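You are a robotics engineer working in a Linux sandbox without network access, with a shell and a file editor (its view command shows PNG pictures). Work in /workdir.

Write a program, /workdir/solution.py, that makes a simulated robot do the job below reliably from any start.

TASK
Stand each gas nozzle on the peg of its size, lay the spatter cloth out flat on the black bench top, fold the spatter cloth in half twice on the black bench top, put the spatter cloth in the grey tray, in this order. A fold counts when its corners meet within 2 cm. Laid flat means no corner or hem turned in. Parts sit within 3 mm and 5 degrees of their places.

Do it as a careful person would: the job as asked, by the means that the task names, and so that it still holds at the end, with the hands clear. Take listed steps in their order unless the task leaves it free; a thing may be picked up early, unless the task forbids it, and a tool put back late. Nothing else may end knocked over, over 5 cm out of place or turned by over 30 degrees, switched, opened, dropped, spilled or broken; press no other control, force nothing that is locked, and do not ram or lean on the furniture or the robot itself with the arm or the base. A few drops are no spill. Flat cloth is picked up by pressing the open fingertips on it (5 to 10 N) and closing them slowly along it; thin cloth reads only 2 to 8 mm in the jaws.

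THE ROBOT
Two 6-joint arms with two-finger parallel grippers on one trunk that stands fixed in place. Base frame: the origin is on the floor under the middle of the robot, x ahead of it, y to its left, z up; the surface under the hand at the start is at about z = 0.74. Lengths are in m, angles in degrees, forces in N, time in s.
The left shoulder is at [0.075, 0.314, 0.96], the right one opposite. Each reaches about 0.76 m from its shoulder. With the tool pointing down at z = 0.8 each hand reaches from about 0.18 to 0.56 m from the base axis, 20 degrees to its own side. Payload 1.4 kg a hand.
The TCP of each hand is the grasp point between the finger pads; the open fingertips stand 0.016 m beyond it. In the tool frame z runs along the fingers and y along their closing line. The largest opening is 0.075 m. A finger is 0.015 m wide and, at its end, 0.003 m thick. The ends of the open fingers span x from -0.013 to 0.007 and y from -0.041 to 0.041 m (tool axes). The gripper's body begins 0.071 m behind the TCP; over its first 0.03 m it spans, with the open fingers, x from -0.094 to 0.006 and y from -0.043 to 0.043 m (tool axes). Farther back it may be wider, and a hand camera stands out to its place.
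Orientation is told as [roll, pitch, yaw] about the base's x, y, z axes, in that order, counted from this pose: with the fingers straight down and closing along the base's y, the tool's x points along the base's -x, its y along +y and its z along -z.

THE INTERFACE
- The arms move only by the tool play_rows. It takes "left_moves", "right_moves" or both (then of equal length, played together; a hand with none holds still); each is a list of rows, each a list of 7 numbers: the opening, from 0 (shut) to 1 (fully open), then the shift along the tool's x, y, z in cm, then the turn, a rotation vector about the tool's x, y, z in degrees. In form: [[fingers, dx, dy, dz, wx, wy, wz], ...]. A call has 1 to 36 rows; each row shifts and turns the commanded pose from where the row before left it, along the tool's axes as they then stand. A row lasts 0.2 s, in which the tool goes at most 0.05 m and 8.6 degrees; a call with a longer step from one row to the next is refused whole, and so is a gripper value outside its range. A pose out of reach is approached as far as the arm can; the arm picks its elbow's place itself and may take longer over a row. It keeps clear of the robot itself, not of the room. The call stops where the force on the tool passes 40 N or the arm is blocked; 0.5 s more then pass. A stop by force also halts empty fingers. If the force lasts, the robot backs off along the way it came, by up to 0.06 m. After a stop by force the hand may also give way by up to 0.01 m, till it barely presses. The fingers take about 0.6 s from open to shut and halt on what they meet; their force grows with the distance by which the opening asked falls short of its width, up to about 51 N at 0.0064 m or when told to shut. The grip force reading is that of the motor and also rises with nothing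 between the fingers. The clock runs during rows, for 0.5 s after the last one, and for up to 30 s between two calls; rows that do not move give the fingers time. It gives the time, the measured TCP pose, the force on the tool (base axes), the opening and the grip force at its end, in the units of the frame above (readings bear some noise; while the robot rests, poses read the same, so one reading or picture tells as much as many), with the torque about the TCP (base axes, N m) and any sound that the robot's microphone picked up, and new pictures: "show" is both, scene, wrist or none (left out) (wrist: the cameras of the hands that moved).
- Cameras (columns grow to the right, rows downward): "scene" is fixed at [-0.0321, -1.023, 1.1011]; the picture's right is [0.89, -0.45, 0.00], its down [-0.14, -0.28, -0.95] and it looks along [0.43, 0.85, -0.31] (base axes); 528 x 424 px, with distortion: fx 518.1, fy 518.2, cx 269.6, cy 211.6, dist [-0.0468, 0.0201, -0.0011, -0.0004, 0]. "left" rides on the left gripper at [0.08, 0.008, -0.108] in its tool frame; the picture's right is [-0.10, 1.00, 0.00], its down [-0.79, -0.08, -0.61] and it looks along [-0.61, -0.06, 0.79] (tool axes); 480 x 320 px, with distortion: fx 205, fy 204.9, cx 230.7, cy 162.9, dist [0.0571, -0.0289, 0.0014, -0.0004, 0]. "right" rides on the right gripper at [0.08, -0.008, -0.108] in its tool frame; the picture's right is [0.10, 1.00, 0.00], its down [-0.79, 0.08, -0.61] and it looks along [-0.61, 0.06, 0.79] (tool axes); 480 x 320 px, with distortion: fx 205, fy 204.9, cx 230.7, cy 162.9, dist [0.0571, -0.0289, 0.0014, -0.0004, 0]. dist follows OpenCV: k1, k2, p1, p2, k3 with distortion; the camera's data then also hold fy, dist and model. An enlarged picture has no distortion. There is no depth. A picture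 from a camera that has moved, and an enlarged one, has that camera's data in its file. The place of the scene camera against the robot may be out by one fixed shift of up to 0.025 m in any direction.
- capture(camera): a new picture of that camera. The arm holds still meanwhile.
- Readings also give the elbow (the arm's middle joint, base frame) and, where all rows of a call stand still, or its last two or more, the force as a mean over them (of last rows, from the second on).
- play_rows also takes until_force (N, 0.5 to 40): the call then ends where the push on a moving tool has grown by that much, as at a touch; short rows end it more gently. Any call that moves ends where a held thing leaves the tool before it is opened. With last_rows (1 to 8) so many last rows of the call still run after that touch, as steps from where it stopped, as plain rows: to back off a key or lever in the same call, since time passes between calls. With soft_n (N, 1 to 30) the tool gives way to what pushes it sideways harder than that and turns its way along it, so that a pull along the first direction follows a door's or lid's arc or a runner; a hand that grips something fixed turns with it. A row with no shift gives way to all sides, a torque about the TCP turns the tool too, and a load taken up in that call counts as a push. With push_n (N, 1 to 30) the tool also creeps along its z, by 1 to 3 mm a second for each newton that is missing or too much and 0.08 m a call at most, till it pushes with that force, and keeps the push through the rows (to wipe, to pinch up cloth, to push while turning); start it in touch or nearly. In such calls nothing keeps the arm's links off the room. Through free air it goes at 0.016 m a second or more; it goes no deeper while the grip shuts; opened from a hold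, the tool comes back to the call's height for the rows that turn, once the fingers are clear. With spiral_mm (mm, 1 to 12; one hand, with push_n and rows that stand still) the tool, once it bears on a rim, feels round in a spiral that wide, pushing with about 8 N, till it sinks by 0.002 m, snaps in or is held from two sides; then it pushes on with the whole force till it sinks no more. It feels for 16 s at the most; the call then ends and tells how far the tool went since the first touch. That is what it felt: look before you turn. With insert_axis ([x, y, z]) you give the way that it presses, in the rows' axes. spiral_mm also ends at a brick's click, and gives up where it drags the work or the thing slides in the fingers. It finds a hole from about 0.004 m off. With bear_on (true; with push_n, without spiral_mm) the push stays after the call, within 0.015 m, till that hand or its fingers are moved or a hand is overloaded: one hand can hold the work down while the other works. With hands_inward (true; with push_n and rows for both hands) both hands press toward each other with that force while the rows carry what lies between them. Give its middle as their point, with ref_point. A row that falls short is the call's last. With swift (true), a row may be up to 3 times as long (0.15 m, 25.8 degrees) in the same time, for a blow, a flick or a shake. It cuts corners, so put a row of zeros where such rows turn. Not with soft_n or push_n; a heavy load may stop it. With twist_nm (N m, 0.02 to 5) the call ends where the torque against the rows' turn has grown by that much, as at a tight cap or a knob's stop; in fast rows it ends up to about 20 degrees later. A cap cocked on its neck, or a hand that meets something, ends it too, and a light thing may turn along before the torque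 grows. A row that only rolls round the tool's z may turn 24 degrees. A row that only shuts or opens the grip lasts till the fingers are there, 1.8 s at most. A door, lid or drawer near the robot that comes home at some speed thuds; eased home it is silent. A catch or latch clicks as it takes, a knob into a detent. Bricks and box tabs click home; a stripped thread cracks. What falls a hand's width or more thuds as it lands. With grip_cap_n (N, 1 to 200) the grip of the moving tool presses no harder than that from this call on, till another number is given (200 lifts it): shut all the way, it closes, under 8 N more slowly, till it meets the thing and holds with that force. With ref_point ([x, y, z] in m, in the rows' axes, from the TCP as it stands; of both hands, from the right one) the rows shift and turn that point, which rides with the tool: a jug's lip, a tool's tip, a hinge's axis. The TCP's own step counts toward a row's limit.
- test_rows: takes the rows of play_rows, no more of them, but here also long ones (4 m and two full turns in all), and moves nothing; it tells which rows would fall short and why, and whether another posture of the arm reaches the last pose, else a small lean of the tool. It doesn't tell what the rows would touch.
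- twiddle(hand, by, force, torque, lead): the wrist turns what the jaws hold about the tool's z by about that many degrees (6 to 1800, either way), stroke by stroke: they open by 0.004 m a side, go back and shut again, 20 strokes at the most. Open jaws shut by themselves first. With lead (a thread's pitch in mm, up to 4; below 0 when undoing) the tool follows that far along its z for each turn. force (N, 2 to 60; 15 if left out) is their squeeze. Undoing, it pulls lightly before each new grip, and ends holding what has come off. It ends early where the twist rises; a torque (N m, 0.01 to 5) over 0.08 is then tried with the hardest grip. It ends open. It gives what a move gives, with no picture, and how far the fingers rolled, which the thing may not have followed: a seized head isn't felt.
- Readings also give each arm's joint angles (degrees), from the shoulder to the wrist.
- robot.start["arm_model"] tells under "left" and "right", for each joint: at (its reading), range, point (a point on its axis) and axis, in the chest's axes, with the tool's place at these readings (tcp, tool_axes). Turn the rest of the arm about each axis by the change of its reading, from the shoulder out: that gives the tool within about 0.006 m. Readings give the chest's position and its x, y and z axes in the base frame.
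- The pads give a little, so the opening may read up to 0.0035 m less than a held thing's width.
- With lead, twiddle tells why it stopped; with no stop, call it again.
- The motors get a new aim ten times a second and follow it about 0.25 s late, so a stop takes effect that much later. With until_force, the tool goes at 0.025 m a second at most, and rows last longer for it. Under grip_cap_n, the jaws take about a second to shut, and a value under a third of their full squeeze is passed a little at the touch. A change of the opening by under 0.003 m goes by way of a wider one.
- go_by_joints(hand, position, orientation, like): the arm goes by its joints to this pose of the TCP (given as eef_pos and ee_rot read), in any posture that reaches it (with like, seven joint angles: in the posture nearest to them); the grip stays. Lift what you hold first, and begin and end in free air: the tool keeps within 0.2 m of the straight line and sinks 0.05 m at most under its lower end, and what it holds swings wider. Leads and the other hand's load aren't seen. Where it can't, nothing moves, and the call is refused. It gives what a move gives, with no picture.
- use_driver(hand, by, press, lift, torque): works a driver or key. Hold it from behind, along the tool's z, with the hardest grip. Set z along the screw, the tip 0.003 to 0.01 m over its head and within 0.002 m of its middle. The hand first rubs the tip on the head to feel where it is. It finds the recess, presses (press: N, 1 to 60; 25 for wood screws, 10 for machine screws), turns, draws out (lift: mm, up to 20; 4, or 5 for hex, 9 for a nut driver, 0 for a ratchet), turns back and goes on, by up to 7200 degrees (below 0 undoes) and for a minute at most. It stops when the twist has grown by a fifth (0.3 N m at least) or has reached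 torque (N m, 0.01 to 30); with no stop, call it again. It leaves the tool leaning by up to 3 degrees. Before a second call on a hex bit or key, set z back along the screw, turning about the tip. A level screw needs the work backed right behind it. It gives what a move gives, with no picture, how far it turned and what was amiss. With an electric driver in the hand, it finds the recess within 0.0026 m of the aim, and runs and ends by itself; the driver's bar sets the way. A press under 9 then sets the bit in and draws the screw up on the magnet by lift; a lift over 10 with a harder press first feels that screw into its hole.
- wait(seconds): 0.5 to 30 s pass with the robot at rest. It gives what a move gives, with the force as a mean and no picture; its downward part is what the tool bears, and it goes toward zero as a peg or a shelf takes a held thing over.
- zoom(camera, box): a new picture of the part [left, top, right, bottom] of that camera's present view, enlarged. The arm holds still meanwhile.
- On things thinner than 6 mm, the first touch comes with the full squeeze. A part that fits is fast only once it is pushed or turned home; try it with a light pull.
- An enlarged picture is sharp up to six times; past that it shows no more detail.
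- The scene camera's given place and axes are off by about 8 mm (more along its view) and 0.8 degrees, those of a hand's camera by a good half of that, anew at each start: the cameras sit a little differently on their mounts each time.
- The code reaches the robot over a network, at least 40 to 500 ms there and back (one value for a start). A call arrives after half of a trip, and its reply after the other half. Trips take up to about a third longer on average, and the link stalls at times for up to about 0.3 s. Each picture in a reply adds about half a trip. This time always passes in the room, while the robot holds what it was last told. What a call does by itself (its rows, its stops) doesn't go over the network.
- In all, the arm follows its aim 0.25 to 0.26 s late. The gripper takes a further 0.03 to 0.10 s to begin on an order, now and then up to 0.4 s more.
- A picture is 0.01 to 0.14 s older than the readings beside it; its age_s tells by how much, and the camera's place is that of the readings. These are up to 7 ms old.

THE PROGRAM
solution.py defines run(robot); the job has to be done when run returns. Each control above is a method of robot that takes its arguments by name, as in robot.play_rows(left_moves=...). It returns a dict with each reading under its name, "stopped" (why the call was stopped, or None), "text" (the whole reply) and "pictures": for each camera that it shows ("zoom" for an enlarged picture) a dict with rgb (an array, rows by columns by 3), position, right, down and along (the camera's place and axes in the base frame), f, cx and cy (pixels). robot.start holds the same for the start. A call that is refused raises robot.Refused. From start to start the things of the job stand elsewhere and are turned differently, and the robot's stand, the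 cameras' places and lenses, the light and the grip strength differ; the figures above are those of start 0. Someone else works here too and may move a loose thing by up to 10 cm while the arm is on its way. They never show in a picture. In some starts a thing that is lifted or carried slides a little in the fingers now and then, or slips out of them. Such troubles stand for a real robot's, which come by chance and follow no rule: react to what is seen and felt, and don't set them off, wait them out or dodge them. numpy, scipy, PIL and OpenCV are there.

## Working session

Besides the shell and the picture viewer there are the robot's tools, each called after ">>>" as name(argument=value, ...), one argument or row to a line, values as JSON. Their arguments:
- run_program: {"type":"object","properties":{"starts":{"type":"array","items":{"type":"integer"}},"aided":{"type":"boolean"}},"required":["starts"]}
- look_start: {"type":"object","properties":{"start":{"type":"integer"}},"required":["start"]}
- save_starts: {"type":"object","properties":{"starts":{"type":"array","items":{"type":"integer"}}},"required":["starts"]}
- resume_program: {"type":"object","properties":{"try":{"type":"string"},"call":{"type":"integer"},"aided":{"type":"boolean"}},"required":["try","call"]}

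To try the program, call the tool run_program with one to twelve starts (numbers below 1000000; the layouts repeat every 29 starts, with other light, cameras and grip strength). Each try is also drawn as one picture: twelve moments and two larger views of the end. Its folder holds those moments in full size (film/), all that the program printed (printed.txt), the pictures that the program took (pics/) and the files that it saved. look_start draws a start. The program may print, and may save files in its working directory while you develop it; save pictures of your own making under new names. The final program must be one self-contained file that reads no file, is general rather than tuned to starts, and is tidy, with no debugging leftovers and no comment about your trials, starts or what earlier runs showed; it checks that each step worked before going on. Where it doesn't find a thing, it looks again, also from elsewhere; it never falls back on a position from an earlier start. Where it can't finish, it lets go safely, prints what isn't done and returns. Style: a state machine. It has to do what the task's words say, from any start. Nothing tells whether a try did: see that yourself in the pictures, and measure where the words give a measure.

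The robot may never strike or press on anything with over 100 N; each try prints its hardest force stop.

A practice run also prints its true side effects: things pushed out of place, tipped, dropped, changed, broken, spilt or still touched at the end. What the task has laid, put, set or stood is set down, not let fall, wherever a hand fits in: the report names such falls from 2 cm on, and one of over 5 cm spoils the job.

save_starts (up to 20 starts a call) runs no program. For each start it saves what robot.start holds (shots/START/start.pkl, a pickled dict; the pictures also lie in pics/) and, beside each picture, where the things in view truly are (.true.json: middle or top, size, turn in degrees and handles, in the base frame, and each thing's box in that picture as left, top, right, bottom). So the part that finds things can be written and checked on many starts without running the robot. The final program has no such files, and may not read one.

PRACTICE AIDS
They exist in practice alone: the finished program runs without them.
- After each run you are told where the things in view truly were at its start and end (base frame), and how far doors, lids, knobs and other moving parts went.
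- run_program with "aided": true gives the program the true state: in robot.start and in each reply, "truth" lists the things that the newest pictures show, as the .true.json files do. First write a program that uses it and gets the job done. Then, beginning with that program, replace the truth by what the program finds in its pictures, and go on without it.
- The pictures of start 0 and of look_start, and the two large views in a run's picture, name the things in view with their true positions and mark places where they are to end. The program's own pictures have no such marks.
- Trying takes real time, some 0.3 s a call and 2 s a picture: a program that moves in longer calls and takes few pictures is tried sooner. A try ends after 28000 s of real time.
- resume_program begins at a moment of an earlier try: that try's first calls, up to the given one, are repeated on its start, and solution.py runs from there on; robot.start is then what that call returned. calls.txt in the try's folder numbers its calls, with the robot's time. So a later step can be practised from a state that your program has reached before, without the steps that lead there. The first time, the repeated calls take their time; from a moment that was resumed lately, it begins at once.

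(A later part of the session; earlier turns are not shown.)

```bash
cd /workdir; cat src/70_cloth.py
```

```text
# ---------------------------------------------------------------- working the cloth

class Pinch:
    """How a corner is taken: the jaws' opening and where they are set against its hems."""

    def __init__(self, opening, along, inward, layers=1):
        self.opening, self.along, self.inward, self.layers = opening, along, inward, layers
        self.top = 0.0015 * layers

    def place(self, corner):
        return corner.inside(self.along, self.inward)

    def goal(self, arm, corner):
        """Both fingertips on the cloth, closing along the first hem."""
        place = self.place(corner)
        return place, arm.tilted(place, wrapped(heading(corner.ways[0]) + 90, 180))

    def find(self, view, guess):
        return guess.on_outline(cloth_edges(view, BENCH + self.top), 0.05)

    def holds(self, arm):
        return arm.width > 0.0009


class FlapPinch(Pinch):
    """For a corner that lies on top of other cloth."""

    def find(self, view, guess):
        return guess.on_cloth(view)


class EdgePinch:
    """One fingertip on the bench and one on the layers, closing across their edge."""

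    def __init__(self, opening, bite, layers):
        self.opening, self.bite, self.layers = opening, bite, layers
        self.top = 0.0006 * layers

    def goal(self, edge, R):
        inward = edge.ways[1]
        slope = 2 * self.top / self.opening * np.sign(R[:2, 1] @ inward)
        return edge.inside(0, self.bite - self.opening / 2), turn(rolling_axis(R) * slope) @ R

    def holds(self, arm):
        return arm.width > 0.0016 * self.layers - 0.0012


class Fold:
    """How the cloth is taken for a fold that halves this length."""

    def __init__(self, length, layers, opening, inward, lead, tilt):
        self.length, self.layers, self.opening = length, layers, opening
        self.inward, self.lead, self.tilt = inward, lead, tilt
        self.top, self.force, self.end_tilt = 0.0015 * layers, 8.0, 25
        self.aside, self.peek = (-0.02, 0.04) if layers == 1 else (0.04, 0.08)


class ClothWork:
    """Lays the cloth flat, folds it and puts it in the tray."""

    HEM = Pinch(0.045, 0.033, 0.013)
    FLAP = FlapPinch(0.045, 0.031, 0.011, layers=2)
    FIRST_FOLD = Fold(SHORT, 1, 0.045, (0.02, 0.02), 0.004, 0)
    SECOND_FOLD = Fold(LONG, 2, 0.075, (0.024, 0.013), 0.006, 25)
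    LAYING = [(0.12, 0.99), (0.32, 0.88), (0.56, 0.65), (0.8, 0.28), (1.0, 0.0)]
    PACKET = EdgePinch(0.052, 0.035, layers=4)

    def __init__(self, left, right, room):
        self.left, self.right, self.room = left, right, room
        self.arms = (left, right)
        self.hands = Hands(left, right)
        self.near = max(0.225, room.strip.point(-PLATE[0] / 2)[0] - 0.007)
        self.middle = room.strip.p[1] - 0.275

    # ---- looking

    def look(self, arm, around=None, margin=0.0):
        view = arm.look(around, margin)
        view.hide(self.room.strip.space())
        return view

    def find_tray(self):
        for x, y, yaw in ((0.08, -0.28, -80), (0.0, -0.42, 0), (0.1, -0.1, -80), (0.15, -0.5, -20)):
            view = self.right.look_from([self.near + x, self.middle + y, 1.01], yaw, 0.0)
            self.room.add(view)
            tray = Tray(view)
            if tray.found:
                self.room.tray = tray
                return
        raise Trouble('the tray is not to be seen')

    def overview(self):
        """The cloth's outline as the left camera sees it."""
        self.right.park()
        views = []
        for x, y, yaw in ((0.03, 0.0, 0), (0.12, 0.1, -25), (0.1, -0.08, 20), (0.05, 0.25, -60)):
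            self.left.look_from([self.near + x, max(self.middle, -0.06) + y, 0.99], yaw, 0.0)
            views.append(self.look(self.left))
            self.room.add(views[-1])
            outline = Outline(views)
            if outline.found and outline.whole:
                break
        if not outline.found:
            raise Trouble('the cloth is not to be seen')
        return outline

    def find_corner(self, arm, guess, pinch):
        """The corner as seen from where the hand is, else from the sides."""
        for yaw in (None, -70 * arm.side, 0, 70 * arm.side):
            if yaw is None and not clear_of_stand(arm.camera(), guess.p - [0.02, 0]):
                continue
            if yaw is not None:
                place = [max(guess.p[0], 0.27), guess.p[1] + 0.02 * np.sign(yaw)]
                arm.travel(*arm.stretched(place, 0.11, pointing(yaw)), height=0.86)
            corner = pinch.find(self.look(arm, [at(guess.p, BENCH)], 0.09), guess)
            if corner is not None:
                return corner
        raise Trouble('a corner of the cloth is not where it was')

    # ---- taking hold

    def take(self, corners, pinch):
        """Pinches the cloth at a corner for each arm named; gives the corners as they lay."""
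        corners = dict(corners)
        todo = list(corners)
        for attempt in range(3):
            hands = Hands(*todo)
            hands.hover([pinch.goal(arm, corners[arm]) for arm in todo], 0.075, pinch.opening)
            for arm in todo:
                corners[arm] = self.find_corner(arm, corners[arm], pinch)
            hands.pinch([pinch.goal(arm, corners[arm]) for arm in todo], pinch.opening,
                        8.0 + attempt, pinch.top)
            todo = [arm for arm in todo if not pinch.holds(arm)]
            if not todo:
                return corners
            Hands(*todo).let_go(pinch.opening, 0.04)
        raise Trouble('the fingers get no hold on the cloth')

    def carry(self, hands, legs, step=0.025):
        hands.go(legs, 0.0, step)
        if min(arm.width for arm in hands.arms) < 0.0004:
            raise Trouble('the cloth has slipped out')

    def abreast(self, places, height, axes):
        """Poses with the fingertips over two places, both tilted forward as far as reach asks."""
        for tilt in range(0, 91, 5):
            forward = turn([0, -np.radians(tilt), 0])
            poses = [tips_at(place, height, forward @ R) for place, R in zip(places, axes)]
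            if all(arm.reaches(*pose) for arm, pose in zip(self.arms, poses)):
                return poses
        raise Trouble('the hands do not reach far enough')

    # ---- laying flat

    def choose_place(self):
        """Picks the place for the flat cloth that leaves the most room round it."""
        clearance = self.room.clearances()

        def worth(y):
            sides = round_trip(rectangle((self.near + SHORT / 2 - 0.015, y), 0, SHORT - 0.03, LONG))
            return min(clearance(sides).min(), 0.04) - 0.05 * abs(y)

        self.middle = max(self.room.strip.p[1] - np.arange(0.24, 0.34, 0.004), key=worth)

    def take_turned_hem(self, outline):
        """Takes the free corner and the flap that the other end of its long hem forms."""
        found = outline.long_hem()
        if found is None:
            raise Trouble('the cloth shows no corner')
        free, flap = found
        flap = Corner(flap.p, flap.ways[::-1])
        first, second = self.arms if flap.p[1] > free.p[1] else self.arms[::-1]
        self.take({first: flap}, self.FLAP)
        place, R = first.tips(), first.pose()[1]
        aside = first.stretched(free.inside(0.32, 0.08), 0.12, pointing(heading(rolling_axis(R)) / 2))
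        self.carry(Hands(first), [[tips_at(place, 0.045, R)], [aside]], 0.02)
        self.take({second: free}, self.HEM)
        Hands(second).rise(0.06, 0.0)
        return 0.362, [0.035 * (arm is first) for arm in self.arms]

    def take_near_hem(self, outline):
        self.take(zip(self.arms, outline.corners()), self.HEM)
        return min(0.372, length(self.left.tips() - self.right.tips()) + 0.005), [0.0, 0.0]

    DRAPE = [(0.12, 0.2), (0.22, 0.34), (0.35, 0.34), (0.35, 0.3), (0.22, 0.16), (0.1, 0.05),
             (0.013, 0.01)]

    def drape(self, span, leads):
        """Lifts the cloth by its near hem till it hangs, and lays it down toward the robot."""
        legs = [self.abreast([(self.near + x + lead * (height < 0.2), self.middle + arm.side * span / 2)
                              for arm, lead in zip(self.arms, leads)],
                             height, [pointing(0)] * 2) for x, height in self.DRAPE]
        self.carry(self.hands, legs[:3], 0.03)
        self.carry(self.hands, legs[3:], 0.02)
        self.hands.let_go(0.045, 0.07)

    def smooth(self):
        """Presses on both near corners and draws them apart, which undoes the pinches' ridges."""
        corners = []
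        for arm in self.arms:
            guess = Corner(arm.tips()[:2] + [-0.012, 0.025 * arm.side],
                           [np.array([0.0, -arm.side]), np.array([1.0, 0.0])])
            corners.append(self.find_corner(arm, guess, self.HEM))
        starts = [corner.inside(0.013, 0.016) for corner in corners]
        pull = np.clip((LONG - length(corners[0].p - corners[1].p)) / 2, 0, 0.03) + 0.01
        way = unit(starts[0] - starts[1])
        self.hands.slide([[(start + share * (way * pull * arm.side - [0.008, 0]), pointing(0))
                           for arm, start in zip(self.arms, starts)] for share in (0, 0.5, 1)],
                         0.0015, 3.0)

    def lay_flat(self, outline):
        self.choose_place()
        open_out = outline.area > 0.75 * LONG * SHORT
        self.drape(*(self.take_near_hem if open_out else self.take_turned_hem)(outline))

    @staticmethod
    def sides(corners):
        """The lengths of the near, right, far and left side."""
        return np.array([length(corners[k].p - corners[k - 3].p) for k in range(4)])

    def is_flat(self, outline):
        corners = outline.corners()
        return (np.all(self.sides(corners) > np.array([LONG, SHORT] * 2) - 0.014)
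                and max(corner.blunt for corner in corners) < 0.009)

    # ---- folding

    @staticmethod
    def middle_of(first, second, side):
        """The middle of the edge between two corners; the cloth lies on this side of it."""
        way = unit(second.p - first.p)
        return Corner((first.p + second.p) / 2, [way, across(way) * side])

    @staticmethod
    def onto_edge(edge, edges):
        along, inward = ((edges - edge.p) @ np.array(edge.ways).T).T
        inward = inward[(np.abs(along) < 0.015) & (np.abs(inward) < 0.05)]
        if len(inward) == 0:
            raise Trouble('an edge of the cloth is not where it was')
        return Corner(edge.inside(0, np.median(inward)), edge.ways)

    def measure_sides(self, corners, fold):
        """The two corners and the middle of each hand's side, as that hand sees them."""
        sides = {self.left: (corners[0], corners[3]), self.right: (corners[1], corners[2])}
        middles = [self.middle_of(*ends, -arm.side) for arm, ends in sides.items()]
        self.hands.hover([(edge.inside(0, -fold.aside), arm.tilted(edge.p, heading(edge.ways[1])))
                          for arm, edge in zip(self.arms, middles)], fold.length / 4.5, fold.opening)
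        for k, (arm, ends) in enumerate(sides.items()):
            edges = cloth_edges(self.look(arm), BENCH + fold.top)
            sides[arm] = [end.on_outline(edges, 0.05, (0.012, 0.07)) or end for end in ends]
            middles[k] = self.onto_edge(self.middle_of(*sides[arm], -arm.side), edges)
        return sides, middles

    def imbalance(self, arm, ends, fold):
        """How much longer the near half of the held side is than the far half, or None."""
        edges, tips = cloth_edges(self.look(arm), BENCH + fold.top), arm.tips()[:2]
        guesses = [Corner(end.p + unit(tips - end.p) * fold.opening * 0.7, end.ways) for end in ends]
        near, far = (guess.on_outline(edges, 0.05, (0.008, 0.05)) for guess in guesses)
        if near is None or far is None:
            return None
        return length(near.p - tips) - length(far.p - tips)

    def take_middles(self, corners, fold):
        """Pinches up a ridge at the middle of each side; gives the places."""
        sides, middles = self.measure_sides(corners, fold)
        places = [edge.inside(fold.lead, inward) for edge, inward in zip(middles, fold.inward)]
        yaws = [heading(edge.ways[1]) for edge in middles]
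        goals = [(place, arm.tilted(place, yaw)) for arm, place, yaw in zip(self.arms, places, yaws)]
        if not fold.tilt:
            self.hands.hover(goals, 0.06, fold.opening)
            self.hands.pinch(goals, fold.opening, fold.force, fold.top)
            self.carry(self.hands, [[tips_at(place, fold.peek, R) for place, R in goals]], 0.015)
            self.note = [self.imbalance(arm, sides[arm], fold) for arm in self.arms]
            return places
        left, right = Hands(self.left), Hands(self.right)
        right.hover([(middles[1].inside(0, -0.05), pointing(yaws[1], 20))], 0.1, fold.opening)
        left.hover(goals[:1], 0.06, fold.opening)
        left.pinch(goals[:1], fold.opening, fold.force, fold.top)
        self.carry(left, [[tips_at(places[0], 0.05, goals[0][1])]], 0.015)
        self.note = [self.imbalance(self.left, sides[self.left], fold)]
        self.carry(left, [[tips_at(places[0], 0.025, pointing(yaws[0], 40))]], 0.015)
        right.hover(goals[1:], 0.07, fold.opening)
        edge = self.onto_edge(middles[1], cloth_edges(self.look(self.right), BENCH + 0.008))
        self.note.append(length(edge.p - middles[1].p))
        places[1] = edge.inside(fold.lead, fold.inward[1])
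        right.pinch([(places[1], goals[1][1])], fold.opening, fold.force, fold.top)
        return places

    def fold(self, corners, fold, end):
        """Lifts the cloth by the middles of two sides and lays it down toward the robot.

        The hands come down along an arc, so that both halves trail behind the crease.
        """
        places = self.take_middles(corners, fold)
        span = length(self.left.tips()[:2] - self.right.tips()[:2]) + 0.004
        hang = (fold.length - fold.opening) / 2 + 0.002
        axes = [pointing(heading(places[1] - places[0]) + half, fold.tilt) for half in (0, 180)]
        self.carry(self.hands, [self.abreast(places, height, axes) for height in (0.07, hang + 0.03)], 0.02)

        def leg(share, height):
            tilt = turn([0, -np.radians(fold.end_tilt * share), 0])
            return self.abreast([end + [(hang + 0.09) * (1 - share), arm.side * span / 2]
                                 for arm in self.arms], height,
                                [tilt @ pointing(-90 * arm.side, fold.tilt) for arm in self.arms])

        self.carry(self.hands, [leg(0.0, hang + 0.03)], 0.02)
        self.carry(self.hands, [leg(share, 0.012 + (hang - 0.012) * rise)
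                                for share, rise in self.LAYING], 0.015)
        self.hands.let_go(0.025)

    def fold_first(self, corners):
        self.fold(corners, self.FIRST_FOLD, np.array([max(0.28, self.near), self.middle]))

    def fold_second(self, corners):
        self.fold(corners, self.SECOND_FOLD,
                  np.array([max(0.27, self.near), min(self.middle + 0.06, 0.06)]))

    def turn_round(self, corners):
        """Turns the once folded cloth on the bench till its long side points ahead."""
        clearance = self.room.clearances()
        start = np.mean([corner.p for corner in corners], axis=0)
        start_yaw = heading(corners[1].p + corners[2].p - corners[0].p - corners[3].p)

        def room(middle, yaw):
            return min(clearance(round_trip(rectangle(middle, yaw, LONG, SHORT / 2))).min(), 0.02)

        ends = [(np.array([self.near - 0.015, y]) + direction(yaw) * LONG / 2, yaw)
                for y in self.middle + np.arange(-0.2, 0.15, 0.01) for yaw in range(-20, 6, 5)]
        end, end_yaw = max(ends, key=lambda o: room(*o) - 3e-4 * abs(o[1]) - 0.03 * abs(o[0][1]))
        offsets = np.mgrid[-4:3, -4:9].reshape(2, -1).T * 0.01
        legs = []
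        for share in np.linspace(0, 1, 7):
            middle, yaw = start + (end - start) * share, start_yaw + (end_yaw - start_yaw) * share
            if 0 < share < 1:
                middle = middle + max(offsets, key=lambda o: room(middle + o, yaw) - 0.3 * length(o))
            places = [middle - direction(yaw) * 0.125 * arm.side for arm in self.arms]
            axes = [arm.leaning(at(place, 0), pointing(yaw + 45 - 45 * arm.side), 20 * share)
                    for arm, place in zip(self.arms, places)]
            legs.append([(place, arm.stretched(place, 0.0, R)[1])
                         for arm, place, R in zip(self.arms, places, axes)])
        self.hands.slide(legs, 0.003)

    # ---- into the tray

    def packet(self, place):
        """The folded cloth's outline as the right camera sees it."""
        self.left.park()
        self.right.look_from(at(place - [0.05, 0.03], 0.95), 0, 0.0)
        outline = Outline([self.look(self.right)], BENCH + 0.005)
        if not outline.found:
            raise Trouble('the cloth is not to be seen')
        return outline

    def put_in_tray(self, corners):
        """Draws the folded cloth by the middle of its right side low over the tray's rim."""
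        arm, tray, pinch = self.right, self.room.tray, self.PACKET
        hands, edge = Hands(arm), self.middle_of(corners[1], corners[2], 1)
        for attempt in range(3):
            R = arm.tilted(edge.p, heading(edge.ways[0]))
            hands.hover([pinch.goal(edge, R)], 0.075, pinch.opening)
            view = self.look(arm, [at(edge.p, BENCH)], 0.07)
            edge = self.onto_edge(edge, cloth_edges(view, BENCH + 0.008))
            hands.pinch([pinch.goal(edge, R)], pinch.opening, 8.0 + attempt, pinch.top, [edge.ways[1]])
            if pinch.holds(arm):
                break
            hands.let_go(pinch.opening, 0.04)
        else:
            raise Trouble('the fingers get no hold on the folded cloth')
        legs = [[tips_at(arm.tips(), 0.03, arm.pose()[1])]]
        legs += [[arm.stretched(tray.p + tray.way * far, height, pointing(tray.yaw))]
                 for far, height in ((-0.23, 0.05), (-0.15, 0.08), (0.03, 0.08), (0.085, 0.05),
                                     (0.085, 0.022))]
        self.carry(hands, legs[:4])
        self.carry(hands, legs[4:], 0.015)
        hands.let_go(0.03, 0.14)
```

```bash
cd /workdir; cat src/40_hands.py src/50_survey.py src/60_nozzles.py
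```

```text
# ---------------------------------------------------------------- handling cloth

STILL = [0.0] * 6


class Hands:
    """One or two arms that move in step."""

    def __init__(self, *arms):
        self.arms, self.link = arms, arms[0].link

    def follow(self, legs, grip, step=0.03, **options):
        """Goes through legs of one pose for each arm."""
        counts, last = [], [arm.pose() for arm in self.arms]
        for leg in legs:
            counts.append(max(row_count(np.subtract(p, p0), turn_vector(R0.T @ R), step)
                              for (p0, R0), (p, R) in zip(last, leg)))
            last = leg
        return self.link.play({arm: arm.rows([(*leg[k], grip) for leg in legs], counts=counts)
                               for k, arm in enumerate(self.arms)}, **options)

    def go(self, legs, grip, step=0.03):
        """Like follow, but makes sure that the hands get there."""
        for _ in range(3):
            stopped = self.follow(legs, grip, step)
            if stopped:
                raise Trouble(f'a move was stopped: {stopped}')
            gaps = [length(arm.pose()[0] - p) for arm, (p, _) in zip(self.arms, legs[-1])]
            if max(gaps) < 0.025:
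                return
            legs = legs[-1:]
        raise Trouble('the hands do not get to their places')

    def hover(self, goals, height, opening):
        """Brings the fingertips over (place, axes), by way of a safe height."""
        ends = [tips_at(place, height, R) for place, R in goals]
        poses, legs = [arm.pose() for arm in self.arms], []
        if max(length((p - end)[:2]) for (p, _), (end, _) in zip(poses, ends)) > 0.06:
            legs.append([(at(p, max(p[2], 0.86)), R) for p, R in poses])
            legs.append([([max(end[0], 0.3), end[1] + 0.02 * arm.side, 0.87], R)
                         for arm, (end, R) in zip(self.arms, ends)])
        self.go(legs + [ends], opening / FULL_OPENING, 0.045)

    def nudge(self, changes, grip, count):
        """Rows that shift and turn each arm's command by a small change (base axes)."""
        moves = {}
        for arm, change in zip(self.arms, changes):
            R = arm.reading()[1]
            moves[arm] = [[grip, *(R.T @ change[:3] * 100 / count),
                           *np.degrees(R.T @ change[3:] / count)]] * count
        return moves

    def play(self, *parts):
        return self.link.play({arm: sum((part[arm] for part in parts), []) for arm in self.arms})

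    def grips(self, values):
        return {arm: [[value, *STILL] for value in values] for arm in self.arms}

    def press(self, goals, opening, force, top):
        """Sets the open fingertips down at (place, axes) so that both bear alike."""
        grip = opening / FULL_OPENING
        slopes = [R[2, 1] for _, R in goals]
        goals = [(place, turn(rolling_axis(R) * arm.roll) @ R)
                 for arm, (place, R) in zip(self.arms, goals)]
        for height, step in ((0.04, 0.03), (0.012, 0.015), (0.012, 0.015)):
            self.follow([[tips_at(place, top + height, R) for place, R in goals]], grip, step)
        gaps = [np.r_[tips_at(place, top, R)[0] - arm.pose()[0], turn_vector(R @ arm.pose()[1].T)]
                for arm, (place, R) in zip(self.arms, goals)]
        presses = [arm.yielding(force) for arm in self.arms]
        self.play(self.nudge(gaps, grip, 4), self.nudge(presses, grip, 6), self.grips([grip] * 2))
        rolls = [0.0] * len(self.arms)
        for _ in range(7):
            changes = []
            for k, arm in enumerate(self.arms):
                lack, lean = force - arm.value('ft_force')[2], arm.tip_moment()
                uneven = abs(lean) > 0.25 * force * opening and lack < force / 2
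                if uneven and rolls[k] is not None:
                    turned = rolls[k] * lean < 0
                    roll = -rolls[k] / 2 if turned else rolls[k] or np.sign(lean) * 0.011
                    rolls[k] = roll if abs(roll) > 0.004 else None
                else:
                    roll = 0.0
                changes.append(arm.yielding(np.clip(lack, -6, 6) * (abs(lack) > 2))
                               + np.r_[0, 0, 0, rolling_axis(arm.pose()[1]) * roll])
            if not np.any(changes):
                break
            self.play(self.nudge(changes, grip, 2), self.grips([grip]))
        for arm, slope in zip(self.arms, slopes):
            arm.roll = float(np.clip(arm.pose()[1][2, 1] - slope, -0.035, 0.035))
        return presses

    def pinch(self, goals, opening, force=8.0, top=0.002, draws=None):
        """Presses the open fingertips on the cloth and shuts them slowly along it.

        A hand with a draw moves that way as it shuts, so that one fingertip stands still.
        """
        presses = self.press(goals, opening, force, top)
        draws = draws or [np.zeros(2)] * len(self.arms)
        for _ in range(3):
            count = int(max(arm.width for arm in self.arms) / 0.0045) + 1
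            closing = self.nudge([np.r_[draw * arm.width / 2, 0, 0, 0, 0]
                                  for arm, draw in zip(self.arms, draws)], 0.0, count)
            for arm, rows in closing.items():
                grips = np.linspace(min(1.0, arm.width / FULL_OPENING), 0, count + 1)[1:]
                closing[arm] = [[grip, *row[1:]] for grip, row in zip(grips, rows)]
            if not self.play(closing, self.grips([0.0] * 2)):
                break
            again = self.nudge(presses, 0.0, 4)
            self.play({arm: [[arm.width / FULL_OPENING, *row[1:]] for row in rows]
                       for arm, rows in again.items()})
        self.play(self.nudge([-press for press in presses], 0.0, 3))

    def let_go(self, opening=0.04, rise=0.08):
        grip = opening / FULL_OPENING
        self.play(self.grips([grip * share for share in (0.25, 0.5, 0.75, 1, 1)]))
        self.rise(rise, grip)

    def rise(self, height, grip):
        self.follow([[(p + UP * height, R) for p, R in (arm.pose() for arm in self.arms)]], grip, 0.02)

    def set_down(self, top, force):
        """Rows that bring the fingertips down on the cloth to bear with this force."""
        return self.nudge([np.r_[0, 0, BENCH + top - arm.tips()[2], 0, 0, 0] + arm.yielding(force)
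                           for arm in self.arms], 0.0, 5)

    def slide(self, legs, top, force=4.0):
        """Presses the shut fingertips on the cloth and takes it through legs of (place, axes)."""
        self.hover(legs[0], 0.06, 0.0)
        for _ in range(2):
            self.follow([[tips_at(place, top + 0.012, R) for place, R in legs[0]]], 0.0, 0.015)
        self.play(self.set_down(top, force), self.grips([0.0] * 2))
        for leg in legs[1:]:
            lacks = [np.clip(force - arm.value('ft_force')[2], -4, 3) for arm in self.arms]
            goals = [tips_at(place, arm.tips()[2] - BENCH, R) for arm, (place, R) in zip(self.arms, leg)]
            extra = [arm.yielding(0.7 * lack) for arm, lack in zip(self.arms, lacks)]
            self.follow([[(p + more[:3], turn(more[3:]) @ R)
                          for (p, R), more in zip(goals, extra)]], 0.0, 0.012)
        self.play(self.nudge([np.r_[0, 0, 0.005, 0, 0, 0] - arm.yielding(force)
                              for arm in self.arms], 0.0, 3))
        self.rise(0.09, 0.0)


# ---------------------------------------------------------------- the survey

class Survey:
    """Finds the peg strip and learns from it how the hands lie against their readings."""

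    FIRST_LOOKS = [(0.33, 0.22, 75), (0.33, 0.40, -75), (0.33, 0.05, 75), (0.40, 0.30, 0),
                   (0.25, 0.45, 0), (0.30, -0.05, 0)]
    # along and across the strip, the camera's distance, the hand's yaw
    LEFT_LOOKS = [(0.0, 0.06, 0.3, 70), (-0.03, 0.08, 0.27, -75), (0.05, 0.0, 0.24, -10),
                  (-0.08, -0.02, 0.22, -40)]
    # the hand's place against the strip's near end, its height and its yaw
    RIGHT_LOOKS = [(0.08, -0.2, 0.93, 75), (0.02, -0.13, 0.86, 20), (0.12, -0.1, 0.88, 45),
                   (0.04, -0.17, 0.92, -30)]

    def __init__(self, left, right):
        self.left, self.right = left, right
        self.calibration, self.views = None, []

    @property
    def strip(self):
        return self.calibration.strip

    def make(self):
        self.right.park()
        self.views = [self.find_strip()]
        for x, y, distance, yaw in self.LEFT_LOOKS:
            self.take(self.left.look_at(self.strip.point(x, y), distance, yaw))
        self.left.park()
        for x, y, z, yaw in self.RIGHT_LOOKS:
            p = at(self.strip.point(-PLATE[0] / 2) + [x, y, 0], z)
            self.take(self.right.look_from(p, yaw))
        return self.refine()

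    def find_strip(self):
        for x, y, yaw in self.FIRST_LOOKS:
            view = self.left.look_from([x, y, 0.97], yaw)
            rough = spot_strip(view)
            if rough is None:
                continue
            ways = [Strip(*rough.pose[:2], rough.pose[2] + half) for half in (0, np.pi)]
            fit, strip = max(((way.search(view, (0.012, 0.04)), way) for way in ways),
                             key=lambda pair: pair[0].hits)
            if fit.share > 0.5 and fit.hits > 60:
                self.calibration = Calibration([self.left, self.right], strip)
                self.calibration.add(view, fit)
                return view
        raise Trouble('the peg strip is not to be seen')

    def take(self, view):
        if view is not None:
            self.views.append(view)
            self.learn(view, (0.008, 0.04))

    def learn(self, view, sigma):
        fit = self.strip.search(view.arm.placed(view), sigma)
        if fit.share > 0.5 and fit.hits > 40:
            self.calibration.add(view, fit)
            return True
        return False

    def refine(self):
        """Goes through all views again with the cameras' mounts measured."""
        arms = [self.left, self.right]
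        for arm in arms:
            arm.find_fingers([view for view in self.views if view.arm is arm])
        self.calibration = Calibration(arms, self.strip)
        found = [self.strip.search(view.arm.placed(view), (0.006, 0.02)) for view in self.views]
        good = [(view, fit) for view, fit in zip(self.views, found)
                if fit.share > 0.5 and fit.hits > 40]
        self.calibration.add_all(good)
        return all(sum(view.arm is arm for view, _ in good) >= 2 for arm in arms)


# ---------------------------------------------------------------- standing the nozzles

def nozzle_grasp(size, foot, R):
    """The TCP that holds the round foot of an upright nozzle just behind the fingertips."""
    height = nozzle_height(size) / 4 + 0.005 * length(R[:2, 2])
    return foot + UP * height - R[:, 2] * (TIP - 0.006)


def nozzle_opening(size, room):
    return 2 * (nozzle_radius(size) + room)


class NozzleWork:
    """Finds the nozzles and stands them on their pegs with one hand."""

    # along and across the strip, the hand's yaw
    LOOKS = [(-0.09, 0.15, 0), (0.07, 0.17, 60), (0.04, 0.15, -60), (-0.16, 0.26, 45),
             (0.0, 0.33, 60), (0.0, -0.08, -50), (-0.2, 0.02, 0)]
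    HOVER = 0.075

    def __init__(self, arm, strip, room):
        self.arm, self.strip, self.room = arm, strip, room
        self.loose, self.seated = {}, set()

    def search(self):
        """Looks round until every nozzle is accounted for."""
        self.loose = {}
        for x, y, yaw in self.LOOKS:
            view = self.arm.look_at(self.strip.point(x, y), 0.3, yaw)
            if view is None:
                continue
            self.room.add(view)
            clearance = self.room.clearances(low_things=False)
            for spot in brown_spots(view):
                known = any(length((spot - other.p)[:2]) < 0.025 for other in self.loose.values())
                if not known and not self.strip.covers(spot) and clearance([spot])[0] > -0.01:
                    nozzle = self.identify(spot)
                    if nozzle is not None and nozzle.size not in self.seated:
                        self.loose[nozzle.size] = nozzle
            if len(self.loose) + len(self.seated) == len(SIZES):
                break

    def identify(self, place, margin=0.04):
        """The nozzle that an enlarged picture shows near this place, or None."""
        view = self.arm.look([at(place, BENCH + 0.02)], margin)
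        spots = [spot for spot in brown_spots(view) if length((spot - place)[:2]) < 0.025]
        if not spots:
            return None
        nozzle = standing_nozzle(view, min(spots, key=lambda spot: length((spot - place)[:2])))
        return nozzle if nozzle.fits else None

    def best_yaw(self, size, foot, tilt, room, liked, clearance):
        """The yaw that keeps the hand clearest of other things there, with that clearance."""
        others = [(other.size, other.p) for other in self.loose.values() if other.size != size]
        others += [(other, self.strip.seat(other)) for other in self.seated]
        body = gripper_points(nozzle_opening(size, room))
        outward, options = heading(foot - self.arm.chain.shoulder), []
        for yaw in outward + np.arange(-100, 101, 10):
            R = pointing(yaw, tilt)
            points = body @ R.T + nozzle_grasp(size, foot, R)
            gaps = [0.012, (clearance(points) + 0.2 * (points[:, 2] - BENCH)).min() - 0.01]
            for other, p in others:
                beside = np.linalg.norm((points - p)[:, :2], axis=1) - nozzle_radius(other)
                gaps.append(np.maximum(beside, points[:, 2] - p[2] - nozzle_height(other)).min())
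            if foot[2] < BENCH + PLATE[2] / 2:
                beside = np.abs((points - self.strip.p) @ self.strip.R) - PLATE * [0.5, 0.5, 1]
                gaps.append(beside.max(1).min())
            options.append((min(gaps) - abs(yaw - liked) * 3e-5, yaw))
        for gap, yaw in sorted(options, reverse=True):
            R = pointing(yaw, tilt)
            p = nozzle_grasp(size, foot, R)
            if self.arm.reaches(p, R) and self.arm.reaches(p + UP * self.HOVER, R):
                return gap, yaw
        return -np.inf, outward

    def plan(self, nozzle):
        """The worth of the best way to move this nozzle, and the hand's axes at both ends."""
        clearance = self.room.clearances(low_things=False)
        seat, plans = self.strip.seat(nozzle.size), []
        for tilt in (0, 10, 20, 28, 35, 41, 46, 49):
            put_gap, put_yaw = self.best_yaw(nozzle.size, seat, tilt, 0.005, 0, clearance)
            if put_gap > -np.inf:
                gap, yaw = self.best_yaw(nozzle.size, nozzle.p, tilt, 0.008, put_yaw, clearance)
                plans.append((min(gap, put_gap, 0.008), pointing(yaw, tilt), pointing(put_yaw, tilt)))
                if plans[-1][0] >= 0.008:
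                    break
        return max(plans, key=lambda plan: plan[0])

    def choose(self):
        """The largest nozzle that can be taken freely, else the one with the most room."""
        options = []
        for size in sorted(self.loose, reverse=True):
            options.append((*self.plan(self.loose[size]), size))
            if options[-1][0] >= 0.008:
                break
        worth, take_R, put_R, size = max(options, key=lambda option: option[0])
        if worth < -0.01:
            raise Trouble('no nozzle can be taken')
        return size, take_R, put_R

    def take(self, size, R):
        """Picks the nozzle up; gives its foot and axis in the tool's axes."""
        arm, opening = self.arm, nozzle_opening(size, 0.008)
        nozzle = self.loose.pop(size)
        above = nozzle_grasp(size, nozzle.p, R) + UP * self.HOVER
        arm.travel(above, R, opening / FULL_OPENING, height=0.84)
        for height in (0.03, 0.0):
            nozzle = self.identify(nozzle.p, 0.03)
            if nozzle is None or nozzle.size != size:
                raise Trouble(f'the {size} mm nozzle is not where it was')
            goal = nozzle_grasp(size, nozzle.p, R) + UP * height
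            arm.move(goal + UP * 0.003, R, step=0.012, tries=1)
        arm.move(goal, R, step=0.005, within=0.002)
        p, R = arm.pose()
        arm.set_grip(0.0, grip_cap_n=self.GRIP)
        if abs(arm.width - 2 * nozzle_radius(size) + 0.001) > 0.003:
            self.release(size)
            raise Trouble(f'the {size} mm nozzle is not in the fingers')
        foot = R.T @ (nozzle.p - p) * [1, 0, 1]
        arm.move(p + UP * self.HOVER, R, step=0.02, tries=1)
        return foot, unit(R.T @ UP * [1, 0, 1])

    GRIP = 200

    def holds(self, size):
        if self.arm.width < 2 * nozzle_radius(size) - 0.008:
            raise Trouble(f'the {size} mm nozzle has slipped out')

    def aim(self, size, foot, axis):
        """The pose that seats the held nozzle, from pictures of the peg and of the fingers."""
        arm = self.arm
        view = arm.look()
        fit = self.strip.fit(view, (0.002, 0.008), (6, 4, 3, 2))
        change = fit.x if fit.share > 0.4 and fit.hits > 30 else np.zeros(6)
        back = turn(change[3:]).T
        top = self.strip.seat(size) + UP * PEG_HEIGHT
        top = view.p + back @ (top - view.p - change[:3])
        p, R = view.tool_p, view.tool_R
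        view = arm.look([p + R @ (foot + axis * 0.015)], 0.028)
        held = Nozzle(view, size, p + R @ foot, R @ axis, [0.001, 0.001, 0.003, 0.03, 0.03, 0.001],
                      (20, 12, 7, 4, 2.5))
        self.seen = fit, held, R.T @ (held.p - p) - foot
        if held.fits:
            foot, axis = R.T @ (held.p - p), R.T @ held.axis
        R = turn(np.cross(R @ axis, back @ UP)) @ R
        return top - UP * PEG_HEIGHT - R @ foot, R

    def put(self, size, R, foot, axis):
        arm = self.arm
        home = self.strip.seat(size) - R @ foot
        arm.travel(home + UP * 0.065, R, height=0.84)
        for _ in range(3):
            self.holds(size)
            arm.move(home + UP * (PEG_HEIGHT + 0.018), R, step=0.015, within=0.004, tries=2)
            self.holds(size)
            home, R = self.aim(size, foot, axis)
            if self.insert(home, R):
                self.release(size)
                return
        self.release(size)
        raise Trouble(f'the {size} mm nozzle does not go on its peg')

    def insert(self, home, R):
        """Lowers the nozzle over the peg; tells whether it went home."""
        arm = self.arm
        for height in (0.01, 0.005, 0.003, 0.003, 0.003, 0.003, 0.003):
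            arm.move(home + UP * (PEG_HEIGHT + height), R, step=0.005, tries=1)
            if height < 0.004 and length((arm.pose()[0] - home)[:2]) < 0.0007:
                break
        for height in (0.009, 0.0, -0.002):
            arm.move(home + UP * height, R, step=0.003, tries=1)
        if (arm.pose()[0] - home)[2] > 0.006:
            arm.play([[0.0, *STILL]] * 3, push_n=10, spiral_mm=4,
                     insert_axis=[float(value) for value in R.T @ -UP])
        return (arm.pose()[0] - home)[2] < 0.006

    def release(self, size):
        grip = nozzle_opening(size, 0.005) / FULL_OPENING
        p, R = self.arm.pose()
        self.arm.set_grip(grip * FULL_OPENING)
        self.arm.move(p + UP * 0.065, R, step=0.015, tries=1)

    def sits(self, size):
        """Whether an enlarged picture shows the right nozzle down on this peg."""
        seat = self.strip.seat(size)
        view = self.arm.look([seat + UP * 0.02], 0.035)
        nozzle = standing_nozzle(view, seat, seat[2], [size])
        self.sat = nozzle
        return nozzle.fits and length(nozzle.p - seat) < 0.006

    def move_one(self):
        size, take_R, put_R = self.choose()
        self.put(size, put_R, *self.take(size, take_R))
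        if not self.sits(size):
            raise Trouble(f'the {size} mm nozzle is not seen on its peg')
        self.seated.add(size)
```

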